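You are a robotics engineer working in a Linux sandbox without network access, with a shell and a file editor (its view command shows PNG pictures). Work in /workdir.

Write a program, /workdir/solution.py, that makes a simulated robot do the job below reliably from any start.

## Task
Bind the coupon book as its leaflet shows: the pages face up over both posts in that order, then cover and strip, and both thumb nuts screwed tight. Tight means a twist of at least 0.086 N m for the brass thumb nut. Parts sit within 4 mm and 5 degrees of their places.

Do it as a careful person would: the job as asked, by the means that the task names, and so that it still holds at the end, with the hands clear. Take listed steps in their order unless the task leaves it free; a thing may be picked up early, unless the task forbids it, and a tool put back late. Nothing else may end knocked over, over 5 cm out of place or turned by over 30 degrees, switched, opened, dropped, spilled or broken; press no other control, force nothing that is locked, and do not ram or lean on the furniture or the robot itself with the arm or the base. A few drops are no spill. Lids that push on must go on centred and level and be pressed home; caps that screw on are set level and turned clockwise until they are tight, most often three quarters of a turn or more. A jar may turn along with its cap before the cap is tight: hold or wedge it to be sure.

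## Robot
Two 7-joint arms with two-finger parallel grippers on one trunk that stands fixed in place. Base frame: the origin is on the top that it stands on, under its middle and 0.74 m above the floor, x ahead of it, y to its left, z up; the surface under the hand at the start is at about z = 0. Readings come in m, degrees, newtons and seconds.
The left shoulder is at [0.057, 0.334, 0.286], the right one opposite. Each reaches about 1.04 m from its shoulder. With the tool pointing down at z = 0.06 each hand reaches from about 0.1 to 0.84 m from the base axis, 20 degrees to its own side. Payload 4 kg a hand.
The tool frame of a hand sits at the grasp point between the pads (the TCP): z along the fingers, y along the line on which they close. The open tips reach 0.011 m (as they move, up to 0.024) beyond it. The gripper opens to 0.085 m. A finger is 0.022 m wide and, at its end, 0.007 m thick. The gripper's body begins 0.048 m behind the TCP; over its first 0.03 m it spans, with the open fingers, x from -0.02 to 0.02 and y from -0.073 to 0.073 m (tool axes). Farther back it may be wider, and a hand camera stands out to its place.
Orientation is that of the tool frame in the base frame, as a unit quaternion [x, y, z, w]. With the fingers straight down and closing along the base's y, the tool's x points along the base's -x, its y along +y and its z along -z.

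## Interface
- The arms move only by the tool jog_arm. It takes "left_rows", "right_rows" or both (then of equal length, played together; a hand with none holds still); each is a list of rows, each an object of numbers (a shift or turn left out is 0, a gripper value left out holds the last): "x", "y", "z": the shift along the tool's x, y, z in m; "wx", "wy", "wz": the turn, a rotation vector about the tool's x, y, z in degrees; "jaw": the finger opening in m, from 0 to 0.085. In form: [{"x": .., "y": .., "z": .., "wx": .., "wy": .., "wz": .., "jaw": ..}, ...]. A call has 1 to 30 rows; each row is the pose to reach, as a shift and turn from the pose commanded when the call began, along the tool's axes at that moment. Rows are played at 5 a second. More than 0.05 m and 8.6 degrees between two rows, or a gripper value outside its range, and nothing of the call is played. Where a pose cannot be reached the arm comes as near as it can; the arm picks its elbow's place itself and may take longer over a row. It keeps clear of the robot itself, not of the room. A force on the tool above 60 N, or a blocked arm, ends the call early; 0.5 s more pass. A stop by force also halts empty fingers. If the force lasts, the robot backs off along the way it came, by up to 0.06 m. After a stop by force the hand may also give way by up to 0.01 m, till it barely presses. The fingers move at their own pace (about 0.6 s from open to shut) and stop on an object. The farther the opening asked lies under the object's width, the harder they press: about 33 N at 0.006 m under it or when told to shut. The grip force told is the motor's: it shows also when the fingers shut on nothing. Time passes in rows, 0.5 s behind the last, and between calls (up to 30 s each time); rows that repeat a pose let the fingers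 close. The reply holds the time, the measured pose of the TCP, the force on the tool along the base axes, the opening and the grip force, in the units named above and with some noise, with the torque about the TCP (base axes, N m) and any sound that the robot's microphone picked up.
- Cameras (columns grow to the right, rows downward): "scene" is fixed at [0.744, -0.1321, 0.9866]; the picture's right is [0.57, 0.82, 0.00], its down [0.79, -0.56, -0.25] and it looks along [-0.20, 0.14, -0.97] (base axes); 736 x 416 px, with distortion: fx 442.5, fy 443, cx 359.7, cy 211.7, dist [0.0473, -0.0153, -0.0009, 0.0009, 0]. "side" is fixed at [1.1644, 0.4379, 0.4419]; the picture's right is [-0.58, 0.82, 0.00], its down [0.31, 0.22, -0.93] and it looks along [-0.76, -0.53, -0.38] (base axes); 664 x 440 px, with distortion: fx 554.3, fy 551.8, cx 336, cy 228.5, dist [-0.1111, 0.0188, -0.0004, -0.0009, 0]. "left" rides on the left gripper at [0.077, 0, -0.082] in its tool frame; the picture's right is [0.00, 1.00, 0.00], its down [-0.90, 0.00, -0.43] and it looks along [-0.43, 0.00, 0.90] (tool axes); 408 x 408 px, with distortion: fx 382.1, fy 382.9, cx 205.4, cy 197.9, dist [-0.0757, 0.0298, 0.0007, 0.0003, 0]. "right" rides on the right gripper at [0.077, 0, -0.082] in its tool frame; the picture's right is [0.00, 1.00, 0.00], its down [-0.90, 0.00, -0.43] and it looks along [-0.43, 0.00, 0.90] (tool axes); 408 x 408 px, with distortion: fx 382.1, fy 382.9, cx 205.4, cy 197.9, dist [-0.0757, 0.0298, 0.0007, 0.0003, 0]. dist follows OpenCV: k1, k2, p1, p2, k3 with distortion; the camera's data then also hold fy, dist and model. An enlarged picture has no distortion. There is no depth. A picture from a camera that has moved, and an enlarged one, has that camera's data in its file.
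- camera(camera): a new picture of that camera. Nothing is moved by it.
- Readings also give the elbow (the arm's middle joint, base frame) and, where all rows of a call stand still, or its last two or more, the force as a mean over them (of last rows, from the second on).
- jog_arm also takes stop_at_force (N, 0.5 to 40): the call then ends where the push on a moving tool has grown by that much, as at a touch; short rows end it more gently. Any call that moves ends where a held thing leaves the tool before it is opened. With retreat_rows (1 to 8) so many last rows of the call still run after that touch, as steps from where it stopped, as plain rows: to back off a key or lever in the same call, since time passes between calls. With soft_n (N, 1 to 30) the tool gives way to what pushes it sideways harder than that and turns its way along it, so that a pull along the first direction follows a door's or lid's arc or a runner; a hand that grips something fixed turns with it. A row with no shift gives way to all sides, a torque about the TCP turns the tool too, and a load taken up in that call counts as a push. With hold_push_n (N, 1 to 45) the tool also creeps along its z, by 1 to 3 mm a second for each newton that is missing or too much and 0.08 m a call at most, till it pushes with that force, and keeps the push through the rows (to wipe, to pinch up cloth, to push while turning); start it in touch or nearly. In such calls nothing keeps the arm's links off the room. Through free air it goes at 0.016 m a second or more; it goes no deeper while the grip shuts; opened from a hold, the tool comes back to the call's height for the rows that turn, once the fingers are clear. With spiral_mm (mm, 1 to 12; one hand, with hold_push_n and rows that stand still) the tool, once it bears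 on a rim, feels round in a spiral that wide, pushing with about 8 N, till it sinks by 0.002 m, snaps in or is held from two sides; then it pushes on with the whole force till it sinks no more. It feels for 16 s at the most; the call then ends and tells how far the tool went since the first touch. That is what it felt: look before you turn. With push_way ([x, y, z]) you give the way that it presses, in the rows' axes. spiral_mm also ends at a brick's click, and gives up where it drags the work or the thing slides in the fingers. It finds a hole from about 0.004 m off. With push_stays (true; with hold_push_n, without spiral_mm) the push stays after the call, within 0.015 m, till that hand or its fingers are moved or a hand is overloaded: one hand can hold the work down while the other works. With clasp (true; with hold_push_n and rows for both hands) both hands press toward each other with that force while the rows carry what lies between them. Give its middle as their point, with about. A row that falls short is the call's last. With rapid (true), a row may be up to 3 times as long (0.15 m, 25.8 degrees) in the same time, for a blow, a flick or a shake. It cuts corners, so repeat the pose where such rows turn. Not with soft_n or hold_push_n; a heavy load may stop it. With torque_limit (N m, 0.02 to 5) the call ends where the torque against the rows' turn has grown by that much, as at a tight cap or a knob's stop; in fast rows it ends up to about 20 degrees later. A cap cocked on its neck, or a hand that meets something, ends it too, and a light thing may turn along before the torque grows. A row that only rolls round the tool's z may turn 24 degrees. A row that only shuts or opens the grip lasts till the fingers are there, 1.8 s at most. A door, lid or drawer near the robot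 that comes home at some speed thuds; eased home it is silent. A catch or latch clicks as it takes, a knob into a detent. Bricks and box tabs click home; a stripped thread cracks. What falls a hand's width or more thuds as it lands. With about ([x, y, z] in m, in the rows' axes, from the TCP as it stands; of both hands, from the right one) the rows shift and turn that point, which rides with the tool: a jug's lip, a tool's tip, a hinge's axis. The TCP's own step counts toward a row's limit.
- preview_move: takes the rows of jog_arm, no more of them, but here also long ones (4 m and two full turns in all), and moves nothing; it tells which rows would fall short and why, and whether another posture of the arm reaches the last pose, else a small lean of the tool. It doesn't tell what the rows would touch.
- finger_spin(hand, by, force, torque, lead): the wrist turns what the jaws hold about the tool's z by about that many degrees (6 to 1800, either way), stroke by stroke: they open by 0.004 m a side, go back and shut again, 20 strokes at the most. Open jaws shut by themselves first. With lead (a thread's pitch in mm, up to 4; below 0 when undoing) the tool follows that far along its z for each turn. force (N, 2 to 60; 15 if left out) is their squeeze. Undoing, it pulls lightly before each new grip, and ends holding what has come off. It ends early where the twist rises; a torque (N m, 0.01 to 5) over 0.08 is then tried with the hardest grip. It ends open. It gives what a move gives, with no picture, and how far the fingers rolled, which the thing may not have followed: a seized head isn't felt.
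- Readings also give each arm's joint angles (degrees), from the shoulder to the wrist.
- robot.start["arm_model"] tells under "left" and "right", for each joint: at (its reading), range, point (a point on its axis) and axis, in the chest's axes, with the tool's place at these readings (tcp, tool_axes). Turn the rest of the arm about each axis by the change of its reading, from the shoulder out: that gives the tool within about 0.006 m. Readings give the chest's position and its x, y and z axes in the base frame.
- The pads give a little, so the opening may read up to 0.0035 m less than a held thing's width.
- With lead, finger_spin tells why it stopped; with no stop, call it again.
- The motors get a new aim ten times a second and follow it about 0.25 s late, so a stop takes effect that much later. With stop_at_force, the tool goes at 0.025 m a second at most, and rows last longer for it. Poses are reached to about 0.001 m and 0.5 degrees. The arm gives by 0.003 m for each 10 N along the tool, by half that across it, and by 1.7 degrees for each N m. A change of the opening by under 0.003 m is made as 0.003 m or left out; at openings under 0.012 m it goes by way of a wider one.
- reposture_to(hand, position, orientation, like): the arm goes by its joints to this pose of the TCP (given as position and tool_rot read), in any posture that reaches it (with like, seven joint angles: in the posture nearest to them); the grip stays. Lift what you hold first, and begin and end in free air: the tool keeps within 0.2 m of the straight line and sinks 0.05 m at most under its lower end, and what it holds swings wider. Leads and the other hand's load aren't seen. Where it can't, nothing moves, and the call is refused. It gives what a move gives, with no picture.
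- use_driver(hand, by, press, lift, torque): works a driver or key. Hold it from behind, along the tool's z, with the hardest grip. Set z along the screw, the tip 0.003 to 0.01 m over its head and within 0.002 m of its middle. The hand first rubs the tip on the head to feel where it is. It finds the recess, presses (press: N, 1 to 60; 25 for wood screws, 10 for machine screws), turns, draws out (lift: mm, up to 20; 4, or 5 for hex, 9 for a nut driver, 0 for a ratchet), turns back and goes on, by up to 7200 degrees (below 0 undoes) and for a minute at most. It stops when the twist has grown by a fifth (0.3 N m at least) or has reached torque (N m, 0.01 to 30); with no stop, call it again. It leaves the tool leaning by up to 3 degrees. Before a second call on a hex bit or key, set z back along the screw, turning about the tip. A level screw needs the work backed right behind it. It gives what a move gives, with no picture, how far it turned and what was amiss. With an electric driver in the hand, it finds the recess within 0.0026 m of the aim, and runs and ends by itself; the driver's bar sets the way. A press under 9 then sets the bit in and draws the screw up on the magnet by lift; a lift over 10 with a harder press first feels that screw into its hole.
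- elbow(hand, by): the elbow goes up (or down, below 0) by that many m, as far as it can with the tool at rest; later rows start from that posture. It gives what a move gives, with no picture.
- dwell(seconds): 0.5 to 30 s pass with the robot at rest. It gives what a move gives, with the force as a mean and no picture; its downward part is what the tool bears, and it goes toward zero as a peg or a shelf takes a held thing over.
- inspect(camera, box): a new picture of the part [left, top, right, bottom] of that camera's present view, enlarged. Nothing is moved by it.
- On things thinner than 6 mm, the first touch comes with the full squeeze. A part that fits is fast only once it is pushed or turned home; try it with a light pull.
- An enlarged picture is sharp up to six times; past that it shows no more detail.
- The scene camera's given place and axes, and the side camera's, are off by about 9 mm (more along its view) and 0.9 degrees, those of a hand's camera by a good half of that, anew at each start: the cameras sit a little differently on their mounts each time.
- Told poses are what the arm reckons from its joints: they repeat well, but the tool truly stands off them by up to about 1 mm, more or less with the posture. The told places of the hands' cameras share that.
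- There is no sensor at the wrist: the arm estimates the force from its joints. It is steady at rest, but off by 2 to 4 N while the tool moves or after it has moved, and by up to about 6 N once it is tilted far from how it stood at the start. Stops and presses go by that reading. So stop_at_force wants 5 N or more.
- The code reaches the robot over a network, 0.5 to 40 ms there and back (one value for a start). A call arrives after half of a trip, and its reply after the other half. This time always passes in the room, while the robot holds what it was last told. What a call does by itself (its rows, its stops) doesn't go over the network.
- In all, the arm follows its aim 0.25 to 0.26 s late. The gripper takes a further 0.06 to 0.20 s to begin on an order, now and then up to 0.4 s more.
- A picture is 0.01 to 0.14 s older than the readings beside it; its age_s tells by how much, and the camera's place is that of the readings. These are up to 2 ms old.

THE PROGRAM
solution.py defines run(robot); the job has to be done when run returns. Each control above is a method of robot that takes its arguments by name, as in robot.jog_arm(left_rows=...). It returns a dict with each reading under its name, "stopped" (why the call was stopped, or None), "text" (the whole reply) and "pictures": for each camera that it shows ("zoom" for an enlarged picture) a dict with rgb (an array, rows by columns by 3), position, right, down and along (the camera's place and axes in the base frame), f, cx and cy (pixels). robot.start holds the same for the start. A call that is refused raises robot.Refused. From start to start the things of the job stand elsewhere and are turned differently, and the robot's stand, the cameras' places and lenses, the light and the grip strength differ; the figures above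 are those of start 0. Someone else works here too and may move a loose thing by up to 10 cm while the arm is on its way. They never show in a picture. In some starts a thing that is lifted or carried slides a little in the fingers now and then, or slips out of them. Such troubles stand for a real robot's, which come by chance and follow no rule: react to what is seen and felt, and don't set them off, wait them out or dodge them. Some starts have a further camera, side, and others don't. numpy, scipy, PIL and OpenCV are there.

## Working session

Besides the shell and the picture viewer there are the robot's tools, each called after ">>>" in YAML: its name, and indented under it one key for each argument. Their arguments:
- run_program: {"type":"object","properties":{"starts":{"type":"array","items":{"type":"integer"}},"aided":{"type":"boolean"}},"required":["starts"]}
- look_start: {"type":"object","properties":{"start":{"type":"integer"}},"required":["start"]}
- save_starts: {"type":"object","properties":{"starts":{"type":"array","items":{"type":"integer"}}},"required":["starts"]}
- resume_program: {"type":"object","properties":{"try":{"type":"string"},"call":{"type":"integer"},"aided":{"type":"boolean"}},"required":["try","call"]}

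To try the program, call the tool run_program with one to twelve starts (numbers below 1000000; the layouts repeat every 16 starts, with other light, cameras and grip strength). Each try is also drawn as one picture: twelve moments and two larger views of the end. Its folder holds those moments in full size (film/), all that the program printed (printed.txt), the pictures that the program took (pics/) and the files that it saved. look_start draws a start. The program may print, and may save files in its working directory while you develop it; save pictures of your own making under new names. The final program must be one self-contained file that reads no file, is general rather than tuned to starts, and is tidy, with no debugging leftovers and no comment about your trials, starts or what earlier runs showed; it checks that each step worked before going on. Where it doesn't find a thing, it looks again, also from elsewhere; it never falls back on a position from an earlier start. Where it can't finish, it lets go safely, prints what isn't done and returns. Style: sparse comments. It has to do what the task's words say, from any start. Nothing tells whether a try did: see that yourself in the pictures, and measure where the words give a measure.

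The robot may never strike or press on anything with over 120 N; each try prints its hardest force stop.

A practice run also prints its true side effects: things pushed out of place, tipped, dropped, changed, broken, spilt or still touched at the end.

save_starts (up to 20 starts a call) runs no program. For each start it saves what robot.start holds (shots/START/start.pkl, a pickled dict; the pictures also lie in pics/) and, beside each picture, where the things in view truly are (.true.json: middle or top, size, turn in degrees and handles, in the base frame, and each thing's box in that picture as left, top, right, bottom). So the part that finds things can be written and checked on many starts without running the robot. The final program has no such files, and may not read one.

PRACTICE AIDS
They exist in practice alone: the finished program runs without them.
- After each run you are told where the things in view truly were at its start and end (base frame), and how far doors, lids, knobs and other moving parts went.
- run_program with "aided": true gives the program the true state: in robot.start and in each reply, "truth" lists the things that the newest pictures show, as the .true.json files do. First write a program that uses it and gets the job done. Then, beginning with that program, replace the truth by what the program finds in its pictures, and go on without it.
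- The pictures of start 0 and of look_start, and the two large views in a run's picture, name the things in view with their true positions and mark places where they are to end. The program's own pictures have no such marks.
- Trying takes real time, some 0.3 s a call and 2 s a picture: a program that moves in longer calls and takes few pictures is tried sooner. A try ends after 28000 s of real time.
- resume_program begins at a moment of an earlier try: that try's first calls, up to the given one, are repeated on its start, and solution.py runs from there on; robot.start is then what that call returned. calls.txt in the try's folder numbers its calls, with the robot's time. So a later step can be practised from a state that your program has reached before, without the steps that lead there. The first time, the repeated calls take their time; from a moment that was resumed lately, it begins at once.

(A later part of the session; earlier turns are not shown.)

View /tmp/a.png

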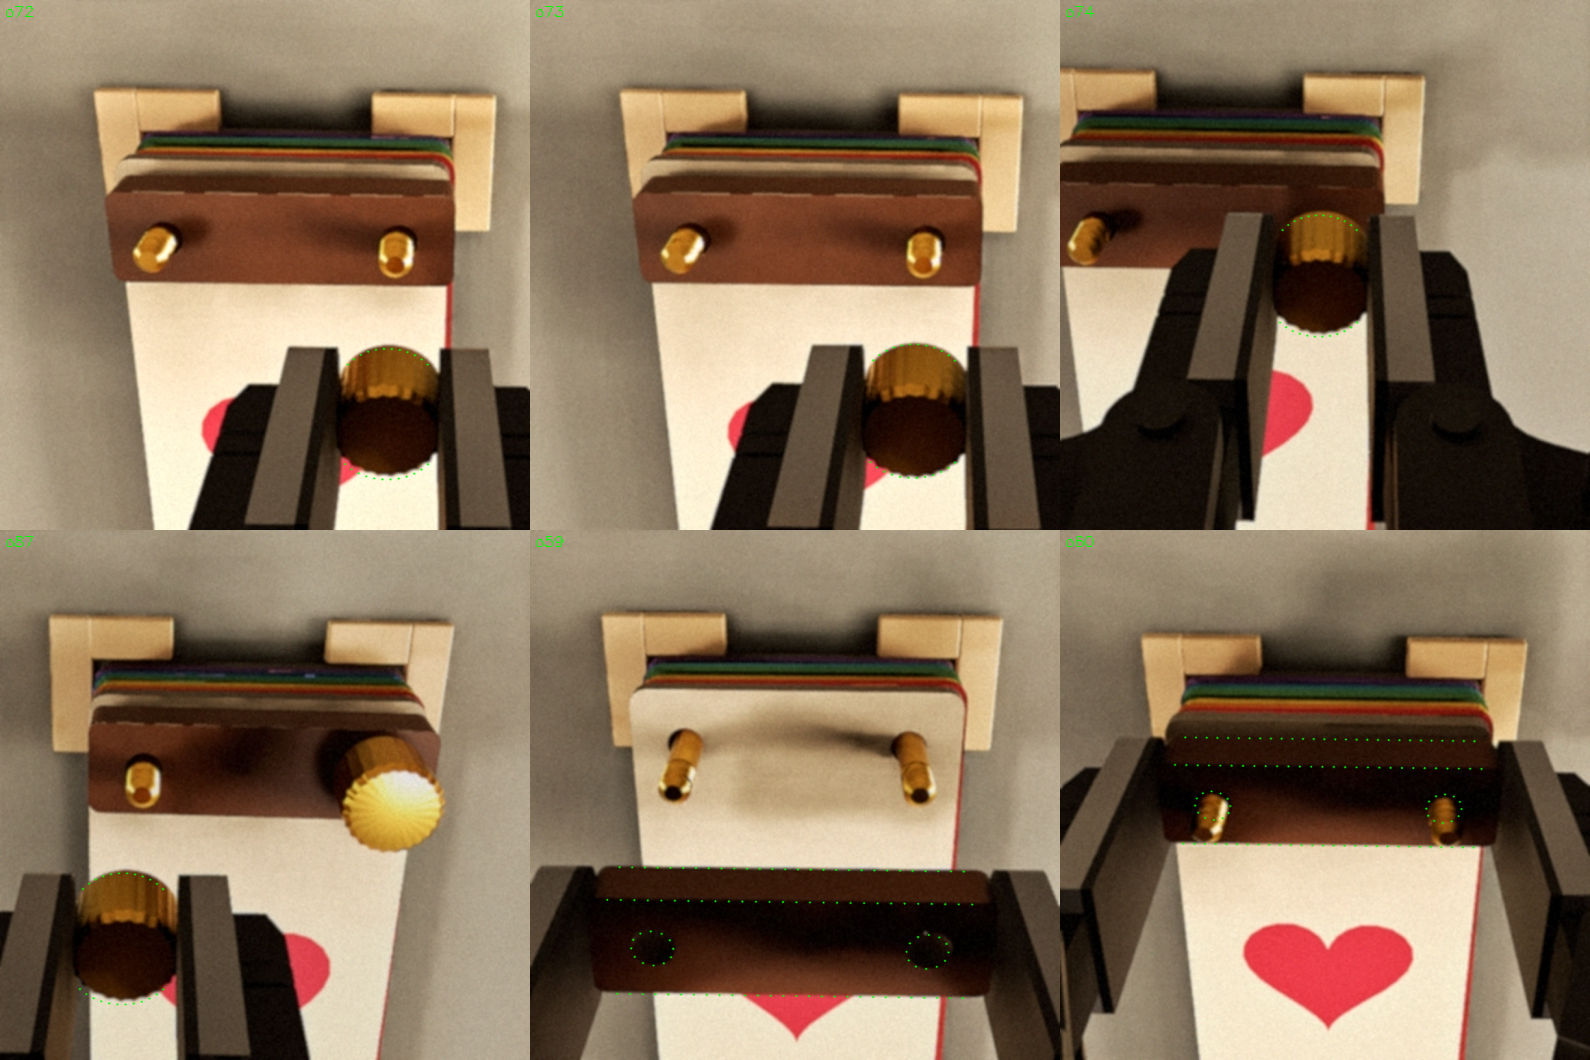

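```bash
cd /workdir && wc -l dev/*.py && cat dev/p1_vision.py
```

```text
   37 dev/base0.py
   28 dev/load.py
  422 dev/p1_vision.py
  170 dev/p2_hand.py
  677 dev/p3_task.py
   12 dev/p9_dev.py
   29 dev/stats.py
   41 dev/t_hand.py
   17 dev/t_scene.py
    9 dev/tile.py
   11 dev/x1.py
    8 dev/x_resume.py
 1461 total
"""Bind the coupon book: pages, cover and strip over the two posts, then both thumb nuts."""
import cv2
import numpy as np
from scipy.optimize import least_squares
from scipy.spatial.transform import Rotation

MM = 0.001
BOARD_TOP, JIG_TOP, BATTEN_TOP = 9 * MM, 13 * MM, 18 * MM
WIDTH, HOLE_Y, HOLE_X = 56 * MM, 19 * MM, 60 * MM
POST_HEIGHT, POST_RADIUS, POST_TAPER, POST_FLAT = 36 * MM, 2.5 * MM, 1.2 * MM, 1.5 * MM
NUT_RADIUS, NUT_HEIGHT = 7.5 * MM, 12 * MM


# ---------------------------------------------------------------- poses

def shift(x=0.0, y=0.0, z=0.0):
    T = np.eye(4)
    T[:3, 3] = x, y, z
    return T


def turn(axis, degrees):
    T = np.eye(4)
    T[:3, :3] = Rotation.from_euler(axis, degrees, degrees=True).as_matrix()
    return T


def twist(v):
    T = shift(*v[:3])
    T[:3, :3] = cv2.Rodrigues(np.asarray(v[3:], float))[0]
    return T


def untwist(T):
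    return np.r_[T[:3, 3], Rotation.from_matrix(T[:3, :3]).as_rotvec()]


def inverse(T):
    return np.linalg.inv(T)


def apply(T, points):
    return np.asarray(points, float) @ T[:3, :3].T + T[:3, 3]


def level(xy, z, yaw):
    return shift(xy[0], xy[1], z) @ turn('z', yaw)


def heading(T, axis=0):
    return np.degrees(np.arctan2(T[1, axis], T[0, axis]))


def lean(T):
    return np.degrees(np.arccos(np.clip(T[2, 2], -1, 1)))


def wrap(degrees):
    return (degrees + 180) % 360 - 180


def apart(a, b):
    return float(np.hypot(a[0] - b[0], a[1] - b[1]))


def ramp(x, low, high):
    return np.clip((x - low) / (high - low), 0, 1)


# ---------------------------------------------------------------- parts

def circle(x, y, radius, count):
    t = np.arange(count) * 2 * np.pi / count
    return np.c_[x + radius * np.cos(t), y + radius * np.sin(t)]


def rectangle(length, width, spacing, corner=3.5 * MM):
    """Points along the straight sides, with their outward normals."""
    points, normals = [], []
    for normal, half, side in (((1, 0), length, width), ((0, 1), width, length)):
        along = np.linspace(corner - side / 2, side / 2 - corner, int(side / spacing))
        for n in np.array(normal) * [[1], [-1]]:
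            points.append(n * half / 2 + along[:, None] * n[::-1])
            normals.append(np.tile(n, (len(along), 1)))
    return np.vstack(points), np.vstack(normals).astype(float)


def at_height(points, z):
    return np.c_[points, np.full(len(points), z)]


def heart(count=40):
    t = (np.arange(count) + 0.5) * 2 * np.pi / count
    up = 13 * np.cos(t) - 5 * np.cos(2 * t) - 2 * np.cos(3 * t) - np.cos(4 * t)
    return np.c_[11.6 + 1.05 * up, 16.8 * np.sin(t) ** 3] * MM


def outline(hull, eye, count):
    """Points and tangents of a convex body's outline, running the same way round from any side."""
    sight = eye - hull.mean(0)
    across = np.linalg.svd(sight[None])[2][1:]
    across[1] = np.cross(across[0], sight) / np.linalg.norm(sight)
    rays = hull - eye
    flat = rays @ across.T / -(rays @ sight)[:, None]
    loop = hull[cv2.convexHull(flat.astype(np.float32), returnPoints=False)[:, 0]]
    loop = np.vstack([loop, loop[:1]])
    run = np.r_[0, np.cumsum(np.linalg.norm(np.diff(loop, axis=0) @ across.T, axis=1))]
    at = np.linspace(0, run[-1], count, endpoint=False)
    points = np.column_stack([np.interp(at, run, loop[:, k]) for k in range(3)])
    return points, np.roll(points, -1, 0) - np.roll(points, 1, 0)


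def tone(hsv, hue, spread, saturation):
    near = np.exp(-(wrap(hsv[..., 0] - hue) / spread) ** 4)
    return near * ramp(hsv[..., 1], 0.55 * saturation, saturation) * ramp(hsv[..., 2], 0.03, 0.1)


class Plate:
    """A flat part with two holes. Its frame: x toward the holes' end, z out of its face."""
    signed, width = False, WIDTH

    def __init__(self, name, colour, length=140 * MM, thick=2 * MM, hole_x=HOLE_X, hole=2.9 * MM, mark=None):
        self.name, self.colour, self.mark = name, colour, mark
        self.length, self.thick = length, thick
        self.holes = np.array([[hole_x, -HOLE_Y, 0], [hole_x, HOLE_Y, 0]])
        self.rim, self.normal = rectangle(length, WIDTH, 2 * MM if length < WIDTH else 4 * MM)
        for centre in self.holes if hole else ():
            self.rim = np.vstack([self.rim, circle(*centre[:2], hole, 12)])
            self.normal = np.vstack([self.normal, -circle(0, 0, 1, 12)])
        self.outer = np.arange(len(self.rim)) < len(self.rim) - (24 if hole else 0)

    def channels(self, view):
        return view.rgb

    def edges(self, eye, pixel):
        """Points and tangents of the edges that show cleanly from the eye."""
        face = np.sign(eye[2]) * self.thick / 2
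        facing = ((eye[:2] - self.rim) * self.normal).sum(1)
        wall = self.thick * facing / np.linalg.norm(eye) / pixel
        near, far = (wall < 0.5) | (wall > 3.5), (wall > 3.5) & self.outer
        if abs(eye[2]) < 0.15 * np.linalg.norm(eye):
            near = far
        tangent = self.normal[:, ::-1] * [-1, 1]
        points = [at_height(self.rim[near], face), at_height(self.rim[far], -face)]
        tangents = [tangent[near], tangent[far]]
        if self.mark is not None:
            points.append(at_height(self.mark, face))
            tangents.append(np.roll(self.mark, -1, 0) - np.roll(self.mark, 1, 0))
        return np.vstack(points), at_height(np.vstack(tangents), 0)

    def box(self, x, y, grow=0.0):
        return (abs(x) < self.length / 2 + grow) & (abs(y) < WIDTH / 2 + grow)


class Page(Plate):
    reach, cell, yaws, enough = 85 * MM, 2.5 * MM, range(0, 360, 6), 0.5

    def __init__(self, name, *colour):
        super().__init__(name, colour, mark=circle(17.7 * MM, 0, 18.7 * MM, 30))

    def pattern(self, x, y):
        r = np.hypot(x - 17.7 * MM, y)
        body, disc = self.box(x, y) & (r > 20 * MM), (r > 12 * MM) & (r < 17.5 * MM)
        return [(0, body, 0.75), (0, disc, -0.3), (1, disc, 0.25), (0, self.box(x, y, 9 * MM) & ~self.box(x, y), -0.7)]

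    def layers(self, hsv):
        own = tone(hsv, *self.colour)
        return [own, 1 - ramp(hsv[..., 1], 0.15, 0.35)]


class Cover(Plate):
    reach, cell, yaws, enough = 85 * MM, 2.5 * MM, range(0, 360, 6), 0.5

    def __init__(self):
        super().__init__('cover', None, thick=3 * MM, mark=heart())

    def pattern(self, x, y):
        r = np.hypot(x - 11.5 * MM, y)
        body = self.box(x, y) & (r > 20 * MM)
        return [(0, r < 11 * MM, 0.5), (0, body, -1.0), (1, body, 0.25), (2, body, 1.2),
                (2, self.box(x, y, 9 * MM) & ~self.box(x, y), -1.2)]

    def layers(self, hsv):
        pale = 1 - ramp(hsv[..., 1], 0.2, 0.4)
        return [tone(hsv, 355, 22, 0.45), pale, np.log(hsv[..., 2] * (1 - hsv[..., 1]) + 0.02).clip(-1.0, 0) * 0.6]


class Back(Plate):
    reach, cell, yaws, enough = 85 * MM, 2.5 * MM, range(0, 180, 6), 0.5

    def __init__(self):
        super().__init__('back', (36, 12, 0.45), thick=3 * MM, hole=0)
        # The corners lie in the jig's blocks.
        free = (abs(self.rim[:, 0]) < 50 * MM) | (abs(self.rim[:, 1]) < 12 * MM)
        self.rim, self.normal = self.rim[free], self.normal[free]

    def edges(self, eye, pixel):
        return at_height(self.rim, self.thick / 2), at_height(self.normal[:, ::-1] * [-1, 1], 0)

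    def pattern(self, x, y):
        return [(0, self.box(x, y), 0.6), (0, (abs(x) < 36 * MM) & (abs(y) < 18 * MM), 0.4),
                (0, self.box(x, y, 9 * MM) & ~self.box(x, y), -0.8)]

    def layers(self, hsv):
        return [tone(hsv, *self.colour)]


class Posts(Back):
    """The back's two posts, as far as they stand out of a stack of this thickness."""

    def __init__(self, stack=0.0):
        super().__init__()
        self.bare, top = stack < MM, POST_HEIGHT - self.thick / 2
        self.tips = self.holes + [0, 0, top]
        profile = ((POST_RADIUS, self.thick / 2 + stack), (POST_RADIUS, top - POST_TAPER), (POST_FLAT, top))
        self.hulls = [np.vstack([at_height(circle(x, y, r, 24), z) for r, z in profile]) for x, y, _ in self.holes]

    def edges(self, eye, pixel):
        pairs = [outline(hull, eye, 40) for hull in self.hulls]
        pairs += [(hull[-24::2], np.roll(hull[-24::2], -1, 0) - np.roll(hull[-24::2], 1, 0)) for hull in self.hulls]
        pairs += [super().edges(eye, pixel)] * self.bare
        return np.vstack([points for points, _ in pairs]), np.vstack([tangents for _, tangents in pairs])


class Strip(Plate):
    reach, cell, yaws, enough = 38 * MM, 1.25 * MM, range(0, 180, 10), 0.3

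    def __init__(self):
        super().__init__('strip', (15, 14, 0.3), length=16 * MM, thick=8 * MM, hole_x=0.0)

    def pattern(self, x, y):
        body, ring = self.box(x, y, -2 * MM), self.box(x, y, 8 * MM) & ~self.box(x, y, 2 * MM)
        return [(0, body, 1.0), (0, ring, -1.0)]

    def layers(self, hsv):
        return [tone(hsv, *self.colour) * (1 - 0.7 * ramp(hsv[..., 2], 0.65, 0.9))]


class Nut:
    """A knurled cap nut. Its frame: z toward the closed end."""
    name, signed, thick, width = 'nut', True, NUT_HEIGHT, 2 * NUT_RADIUS
    reach, cell, yaws, enough = 17 * MM, 1.25 * MM, [0], 0.15
    holes = np.zeros((1, 3))

    def __init__(self):
        profile = ((6.5, -6), (7.4, -5), (7.4, 5), (6.5, 6))
        self.hull = np.vstack([at_height(circle(0, 0, r * MM, 48), z * MM) for r, z in profile])

    def channels(self, view):
        green, blue = view.rgb[..., 1], view.rgb[..., 2]
        return (200 * (green - blue) / (green + blue + 12))[..., None]

    def edges(self, eye, pixel):
        return outline(self.hull, eye, 48)

    def pattern(self, x, y):
        r = np.hypot(x, y)
        return [(0, r < 8 * MM, 1.0), (0, (r > 11 * MM) & (r < 16 * MM), -1.0)]

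    def layers(self, hsv):
        yellow = hsv[..., 1] * np.exp(-(wrap(hsv[..., 0] - 45) / 26) ** 4)
        return [ramp(yellow, 0.15, 0.8) * ramp(hsv[..., 2], 0.03, 0.12)]


# Bottom to top, as the leaflet has them: name, hue, its spread, least saturation.
PAGES = [Page('purple page', 287, 42, 0.25), Page('blue page', 216, 22, 0.28), Page('teal page', 172, 24, 0.25),
         Page('green page', 108, 34, 0.27), Page('yellow page', 56, 14, 0.3), Page('orange page', 29, 13, 0.5),
         Page('red page', 359, 14, 0.5)]
COVER, BACK, STRIP, NUT = Cover(), Back(), Strip(), Nut()
SMALL = (STRIP, NUT)


# ---------------------------------------------------------------- seeing

def tip_reach(jaw):
    """How far the fingertips stand beyond the TCP at this opening."""
    return np.sqrt(0.0568 ** 2 - (jaw / 2 - 0.0053) ** 2) - 0.0319


def balanced(rgb):
    """Take out the colour cast, going by the grey things in the picture."""
    pixels = rgb[::4, ::4].reshape(-1, 3)
    top = pixels.max(1)
    grey = pixels[(top > 70) & (top < 245) & (pixels.min(1) > 0.74 * top)]
    if len(grey) < 0.03 * len(pixels):
        return rgb
    cast = np.median(grey / grey.mean(1, keepdims=True), axis=0)
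    blown = ramp(rgb.max(2, keepdims=True), 225, 252)
    return (rgb * (blown + (1 - blown) * cast.min() / cast)).astype(np.float32)


class View:
    """An undistorted picture. mount is the hand camera's correction, shared by all its views."""

    def __init__(self, picture, mount=None, tool=None, jaw=None):
        self.rgb = balanced(cv2.GaussianBlur(picture['rgb'].astype(np.float32), (0, 0), 0.7))
        self.f, self.centre = picture['f'], np.array([picture['cx'], picture['cy']])
        self.told = shift(*picture['position'])
        self.told[:3, :3] = np.column_stack([picture[k] for k in ('right', 'down', 'along')])
        self.mount = np.zeros(6) if mount is None else mount
        self.tool, self.jaw, self.cache = tool, jaw, {}

    @property
    def pose(self):
        return self.told @ twist(self.mount)

    def project(self, points):
        q = apply(inverse(self.pose), points)
        return self.centre + self.f * q[..., :2] / np.maximum(q[..., 2:], 1e-3)

    def sample(self, image, pixels):
        pixels = pixels.astype(np.float32)
        values = cv2.remap(image, pixels[..., 0], pixels[..., 1], cv2.INTER_LINEAR, borderMode=cv2.BORDER_REPLICATE)
        return values.reshape(*pixels.shape[:2], -1)

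    def framed(self, pixels, margin=0.0):
        return ((pixels >= margin) & (pixels <= np.array(self.rgb.shape[1::-1]) - 1 - margin)).all(-1)

    def behind_fingers(self, points):
        if self.tool is None:
            return np.zeros(len(points), bool)
        to_tool = inverse(self.tool)
        eye = apply(to_tool, self.pose[:3, 3])
        x, y, z = (eye + np.linspace(0.3, 1, 30)[:, None, None] * (apply(to_tool, points) - eye)).T
        return ((abs(x) < 13 * MM) & (abs(y) > self.jaw / 2 - 1.5 * MM) & (z < tip_reach(self.jaw) + 2 * MM)).any(1)

    def match(self, part, T, reach):
        """Pair the part's edge points with the strongest picture edge across each, within reach."""
        eye = apply(inverse(T), self.pose[:3, 3])
        pixel = np.linalg.norm(eye) / self.f
        points, tangents = part.edges(eye, pixel)
        world = apply(T, points)
        uv = self.project(world)
        along = self.project(apply(T, points + 0.001 * tangents)) - uv
        normal = along[:, ::-1] * [1, -1] / (np.linalg.norm(along, axis=1, keepdims=True) + 1e-12)
        keep = self.framed(uv, 4) & ~self.behind_fingers(world)
        if keep.sum() < 8:
            return None
        points, uv, normal = points[keep], uv[keep], normal[keep]
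        if part.name not in self.cache:
            self.cache[part.name] = np.ascontiguousarray(part.channels(self))
        span = max(2, round(reach / pixel))
        steps = np.arange(-span - 2, span + 2.1, 0.5)
        line = uv[:, None] + steps[:, None] * normal[:, None]
        side = normal[:, None, ::-1] * [1, -1]
        profile = sum(self.sample(self.cache[part.name], line + k * side) for k in (-1.5, 0, 1.5)) / 3
        change = profile[:, 4:] - profile[:, :-4]
        slope = -change[..., 0] if part.signed else np.linalg.norm(change, axis=2)
        steps, mid = steps[3:-3], slope[:, 1:-1]
        peak = (mid >= slope[:, :-2]) & (mid > slope[:, 2:]) & (mid > 0)
        worth = np.where(peak, np.sqrt(abs(mid)) * np.exp(-0.5 * (steps / span) ** 2), 0)
        rows, best = np.arange(len(uv)), worth.argmax(1)
        a, b, c = (slope[rows, best + k] for k in range(3))
        offset = steps[best] + 0.25 * np.clip((a - c) / np.minimum(a - 2 * b + c, -1e-6), -1, 1)
        weight = np.where(peak[rows, best], ramp(b, 5, 22), 0)
        return points, uv + offset[:, None] * normal, normal * pixel, weight

    def spot(self, part, centre, span, z, allowed=None, count=1, cell=None):
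        """Best colour matches of the part, lying level at height z: a list of (score, pose)."""
        cell = cell or part.cell
        half = int((span + part.reach) / cell)
        x, y = np.meshgrid(*[np.arange(-half, half + 1) * cell] * 2)
        ground = np.stack([x + centre[0], y + centre[1], np.full_like(x, z)], -1)
        pixels = self.project(ground)
        hsv = cv2.cvtColor(self.sample(self.rgb, pixels) / 255, cv2.COLOR_RGB2HSV)
        layers = [layer.astype(np.float32) for layer in part.layers(hsv)]
        size = int(part.reach / cell)
        kx, ky = np.meshgrid(*[np.arange(-size, size + 1) * cell] * 2)
        score, yaws = np.full(x.shape, -9.0), np.zeros(x.shape)
        for yaw in part.yaws:
            c, s = np.cos(np.radians(yaw)), np.sin(np.radians(yaw))
            kernels = np.zeros((len(layers),) + kx.shape, np.float32)
            for layer, mask, weight in part.pattern(c * kx + s * ky, c * ky - s * kx):
                kernels[layer] += weight * mask / mask.sum()
            total = sum(cv2.filter2D(layer, -1, kernel) for layer, kernel in zip(layers, kernels))
            yaws[total > score] = yaw
            score = np.maximum(score, total)
        score[(np.maximum(abs(x), abs(y)) > span) | ~self.framed(pixels)] = -9
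        if allowed is not None:
            score[~allowed(ground)] = -9
        found = []
        for _ in range(count):
            at = np.unravel_index(score.argmax(), score.shape)
            if score[at] > part.enough:
                found.append((score[at], level(ground[at], z, yaws[at])))
            score[np.hypot(x - x[at], y - y[at]) < 0.8 * part.reach] = -9
        return found


def fit(part, T, views, reaches=(4, 3, 2, 1, 0.7), slack=(10, 10, 10, 6, 6, 15), calibrate=False):
    """Lay the part's edges on the pictures. Gives its pose and the share of the edges that were met.

    reaches are in mm; slack is the pose's doubt along and about the part's axes (mm, degrees).
    With calibrate, the views' common camera mount is fitted as well.
    """
    doubt = np.array(slack) * np.repeat([MM, np.pi / 180], 3)
    x, mount = np.zeros(6), views[0].mount
    if calibrate:
        x, doubt = np.r_[x, mount], np.r_[doubt, [6 * MM] * 3, [0.012] * 3]

    def misfit(x, matches):
        if calibrate:
            mount[:] = x[6:]
        P = T @ twist(x[:6])
        return np.concatenate([((view.project(apply(P, m[0])) - m[1]) * m[2]).sum(1) for view, m in matches])

    for reach in np.array(reaches) * MM:
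        matches = [(view, view.match(part, T @ twist(x[:6]), reach)) for view in views]
        matches = [pair for pair in matches if pair[1] is not None]
        if not matches:
            return T, 0.0
        weight = np.concatenate([m[3] for _, m in matches])
        error = misfit(x, matches)
        jacobian = np.column_stack([(misfit(x + step, matches) - error) / 1e-5 for step in np.eye(len(x)) * 1e-5])
        step = np.zeros(len(x))
        for scale in (0.6 * reach, 0.4 * reach, 0.25 * reach, 0.25 * reach):
            w = weight / (1 + ((error + jacobian @ step) / scale) ** 2) ** 2 / (2 * scale) ** 2
            step = -np.linalg.solve(jacobian.T @ (w[:, None] * jacobian) + np.diag(doubt ** -2.0),
                                    jacobian.T @ (w * error) + x / doubt ** 2)
        x = x + step
        error = misfit(x, matches)
    return T @ twist(x[:6]), float(np.mean(weight * np.exp(-(error / (0.4 * MM)) ** 2)))
```

```bash
cd /workdir && cat dev/p2_hand.py dev/p9_dev.py dev/build.sh dev/sum.sh dev/load.py dev/x_resume.py
```

```text
# ---------------------------------------------------------------- moving

FLIP = turn('x', 180)
HIGH = 0.36


def upright(xy, z, yaw):
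    """The tool pointing down, its camera standing out toward yaw."""
    return level(xy, z, yaw) @ FLIP


def raised(T, dz):
    return shift(z=dz) @ T


def fingertips(T, jaw):
    """The corners of both fingertips."""
    return apply(T, [[x, side * (jaw / 2 + y), tip_reach(jaw)] for x in (-11 * MM, 0, 11 * MM)
                     for y in (0, 7 * MM) for side in (-1, 1)])


class Hand:
    def __init__(self, robot, name):
        self.robot, self.name, self.side = robot, name, 1 if name == 'left' else -1
        self.shoulder = np.array([0.057, 0.334 * self.side])
        self.rest = upright((0.36, 0.47 * self.side), HIGH + 0.02, 180 + 20 * self.side)
        self.lens = robot.start['pictures'][name]
        self.mount, self.book, self.parked = np.zeros(6), None, False
        self.read(robot.start)
        self.aim = self.pose

    def read(self, reply):
        self.reply = reply
        self.pose = shift(*reply[self.name + '_position'])
        self.pose[:3, :3] = Rotation.from_quat(reply[self.name + '_tool_rot']).as_matrix()
        self.jaw, self.squeeze = reply[self.name + '_grip_width'], reply[self.name + '_gripper_force']
        return reply

    def call(self, control, **arguments):
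        """A control that leaves the tool where it pleases."""
        reply = self.read(getattr(self.robot, control)(hand=self.name, **arguments))
        self.aim = self.pose
        return reply

    def bearing(self, T):
        return np.degrees(np.arctan2(*(T[:2, 3] - self.shoulder)[::-1]))

    def roll(self, T):
        """The wrist's roll at this pose, counted so that it never passes the joint's end."""
        return (self.side * (self.bearing(T) + 90 - heading(T, 1)) + 150) % 360 - 150

    def strain(self, T):
        """How awkward the pose is: below 1 is easy."""
        reach = apart(T[:2, 3], self.shoulder)
        return abs(self.roll(T) - 15) / 170 + 3 * ramp(abs(self.roll(T) - 30), 150, 180) + 5 * ramp(reach, 0.68, 0.74)

    def way(self, start, goal, step):
        """Poses from start to goal, easing in and out."""
        spin = self.bearing(goal) - self.bearing(start) - self.side * (self.roll(goal) - self.roll(start))
        if abs(wrap(spin)) < 3:
            spin = wrap(spin)
        tilt = untwist(inverse(turn('z', spin) @ start) @ goal)[3:]
        line = goal[:3, 3] - start[:3, 3]
        rows = max(np.linalg.norm(line) / step, (abs(spin) + np.degrees(np.linalg.norm(tilt))) / 8)
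        sizes = np.r_[0.3, 0.7, np.ones(int(np.ceil(rows)) - 1), 0.6, 0.25] if rows > 1 else np.ones(1)
        poses = []
        for share in np.cumsum(sizes) / sizes.sum():
            T = turn('z', share * spin) @ start @ twist(np.r_[0, 0, 0, share * tilt])
            T[:3, 3] = start[:3, 3] + share * line
            poses.append(T)
        return poses

    def path(self, goals, step):
        poses = [self.aim]
        for goal in goals:
            poses += self.way(poses[-1], goal, step)
        return poses[1:]

    def rows(self, poses, jaw=None):
        rows = []
        for T in poses:
            v = untwist(inverse(self.aim) @ T)
            rows.append(dict(zip(('x', 'y', 'z', 'wx', 'wy', 'wz'), map(float, np.r_[v[:3], np.degrees(v[3:])]))))
            if jaw is not None:
                rows[-1]['jaw'] = float(jaw)
        return rows

    def move(self, *goals, jaw=None, step=40 * MM, **options):
        """Go through the goals. False if the arm was stopped or fell short."""
        poses = self.path(goals, step)
        while poses:
            count = 1
            while count < min(30, len(poses)) and np.linalg.norm(untwist(inverse(self.aim) @ poses[count])[3:]) < 2.9:
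                count += 1
            batch, poses = poses[:count], poses[count:]
            reply = self.read(self.robot.jog_arm(**{self.name + '_rows': self.rows(batch, jaw)}, **options))
            miss = untwist(inverse(self.pose) @ batch[-1])
            note('  move', self.name, batch[-1][:3, 3] * 1000, 'miss', miss[:3] * 1000, np.degrees(miss[3:]), 'F', reply[self.name + '_force'], 'jaw', self.jaw, self.squeeze, 'q', np.round(reply[self.name + '_joint angles']), reply['time_s'], reply['stopped'] or '')  # dev
            if reply['stopped'] or np.linalg.norm(miss[:3]) > 8 * MM or np.linalg.norm(miss[3:]) > 0.05:
                self.aim = self.pose
                return False
            self.aim = batch[-1]
        return True

    def wound(self):
        """The wrist's roll now, with the full turns that the last joint tells of."""
        roll = self.roll(self.pose)
        return roll + 360 * round((self.reply[self.name + '_joint angles'][6] + 58 - roll) / 360)

    def unwind(self, roll):
        left = self.side * (roll - self.wound())
        while abs(left) > 5:
            part = float(np.clip(left, -140, 140))
            rows = [{'wz': float(angle)} for angle in np.linspace(0, part, int(abs(part) / 20) + 2)[1:]]
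            self.read(self.robot.jog_arm(**{self.name + '_rows': rows}))
            self.aim, left = self.aim @ turn('z', part), left - part

    def reaches(self, *goals):
        poses = self.path(goals, 80 * MM)
        reply = self.robot.preview_move(**{self.name + '_rows': self.rows(poses[::-int(np.ceil(len(poses) / 30))][::-1])})
        note('  preview', reply['text'])  # dev
        return 'fall short' not in reply['text']

    def feel(self, *goals, force=6, step=3 * MM):
        """A slow move that ends at a touch. True if nothing was in the way."""
        return self.move(*goals, step=step, stop_at_force=force)

    def wait(self, seconds=0.5):
        self.read(self.robot.dwell(seconds=seconds))

    def anchor(self):
        """Count the next move from where the tool truly is, which takes out what it fell short by."""
        self.aim = shift(*(self.pose[:3, 3] - self.aim[:3, 3])) @ self.aim

    def grip(self, jaw):
        self.read(self.robot.jog_arm(**{self.name + '_rows': [{'jaw': float(jaw)}]}))
        note('  grip', jaw, '->', self.jaw, self.squeeze, self.reply[self.name + '_force'], self.reply['stopped'] or '')  # dev

    def holds(self, width):
        return self.squeeze > 5 and width - 3.5 * MM < self.jaw < width + 3 * MM

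    def lift(self, z):
        if self.aim[2, 3] < z:
            self.move(raised(self.aim, z - self.aim[2, 3]), step=25 * MM)

    def look(self, point=None, size=None):
        """A picture from the hand, enlarged to about size around point if that is given."""
        self.wait()
        height, width = self.lens['rgb'].shape[:2]
        box = [0, 0, width, height]
        if point is not None:
            camera = self.pose @ shift(0.077, 0, -0.082) @ turn('y', -25.5) @ turn('z', 90) @ twist(self.mount)
            box = zoom_box(self.lens, apply(inverse(camera), point), size)
        picture = self.robot.inspect(camera=self.name, box=box)['pictures']['zoom']
        keep_picture(self, picture)  # dev
        return View(picture, self.mount, self.pose, self.jaw)

    def look_at(self, part, T, size=None):
        return self.look(T[:3, 3], size or part.width + 0.035) if part in SMALL else self.look()


def zoom_box(lens, point, size):
    """The picture's part that shows size around a point, which is given in the camera's frame."""
    height, width = lens['rgb'].shape[:2]
    half = min(max(lens['f'] * size / 2 / point[2], 36), height / 2)
    u = np.clip(lens['cx'] + lens['f'] * point[0] / point[2], half, width - half)
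    v = np.clip(lens['cy'] + lens['f'] * point[1] / point[2], half, height - half)
    return [int(u - half), int(v - half), int(u + half), int(v + half)]


import pickle as _pk
np.set_printoptions(precision=2, suppress=True, linewidth=250)
_LOG = open('log.txt', 'w'); _N = [0]
def note(*a):
    print(*[round(float(x), 3) if isinstance(x, (float, np.floating)) else x for x in a], file=_LOG, flush=True)
def keep_picture(hand, picture):
    _N[0] += 1
    note('  picture', _N[0])
    _pk.dump(dict({k: v for k, v in picture.items() if k != 'rgb'}, hand=hand and (hand.name, hand.mount.copy(), hand.pose, hand.jaw)), open(f'v{_N[0]:03d}.pkl', 'wb'))
    cv2.imwrite(f'v{_N[0]:03d}.png', picture['rgb'][:, :, ::-1])
#!/bin/bash
# build.sh dev [extra] | final
cd /workdir
if [ "$1" = final ]; then cat dev/p1_vision.py dev/p2_hand.py dev/p3_task.py | grep -v '# dev$' > solution.py
else cat dev/p1_vision.py dev/p2_hand.py dev/p3_task.py dev/p9_dev.py $2 > solution.py; fi
python3 -c "import ast;ast.parse(open('solution.py').read())" && wc -l solution.py
#!/bin/bash
# short view of a log
grep -v "^  move.* $\|picture\|  grip.* $\|back view\|^candidate" /workdir/runs/$1/log.txt | sed 's/array//g; s/np.float64//g; s/  */ /g; s/: the force on the tool changed.*/ force/; s/\[ /[/g; s/ \]/]/g' | cut -c1-${2:-170}
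import pickle, cv2, numpy as np
exec(open('/workdir/dev/p1_vision.py').read()); exec(open('/workdir/dev/p2_hand.py').read())
def note(*a): print(*[round(float(x), 3) if isinstance(x, (float, np.floating)) else x for x in a])
exec(open('/workdir/dev/p3_task.py').read())
np.set_printoptions(precision=2, suppress=True, linewidth=250)
def load(run, n, mount=None):
    p = pickle.load(open(f'/workdir/runs/{run}/v{n:03d}.pkl', 'rb'))
    p['rgb'] = cv2.imread(f'/workdir/runs/{run}/v{n:03d}.png')[:, :, ::-1].copy()
    h = p['hand']
    v = View(p, (h[1].copy() if mount is None else mount), h[2], h[3]) if h else View(p)
    v.raw = p['rgb']
    return v
def draw(view, pts, img=None, col=(0,255,0), k=1):
    if img is None: img = cv2.resize(view.raw[:, :, ::-1].copy(), None, fx=k, fy=k, interpolation=cv2.INTER_CUBIC)
    for u in view.project(np.asarray(pts)):
        cv2.circle(img, tuple(int(round(((c + 0.5) * k - 0.5) * 16)) for c in u), 16, col, -1, cv2.LINE_AA, 4)
    return img
def edge_pts(part, view, T):
    eye = apply(inverse(T), view.pose[:3, 3])
    return apply(T, part.edges(eye, np.linalg.norm(eye) / view.f)[0])
def load5(start, name, mount):
    from scipy.spatial.transform import Rotation
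    p = pickle.load(open(f'/workdir/runs/005_start{start}/{name}.pkl', 'rb'))
    t = p.get('tool'); tool = None
    if t:
        tool = shift(*t[0]); tool[:3, :3] = t[1]
    v = View(p, mount, tool, t[2] if t else None); v.raw = p['rgb']
    return v

def resumed(robot):
    if 'left' not in robot.start.get('pictures', {}) or 'scene' not in robot.start.get('pictures', {}):
        robot.start['pictures'] = {c: robot.camera(camera=c)['pictures'][c] for c in ('left', 'right', 'scene')}
    b = Binder(robot)
    for h in b.hands:
        h.parked = apart(h.pose[:2, 3], h.rest[:2, 3]) < 0.01
    return b
```

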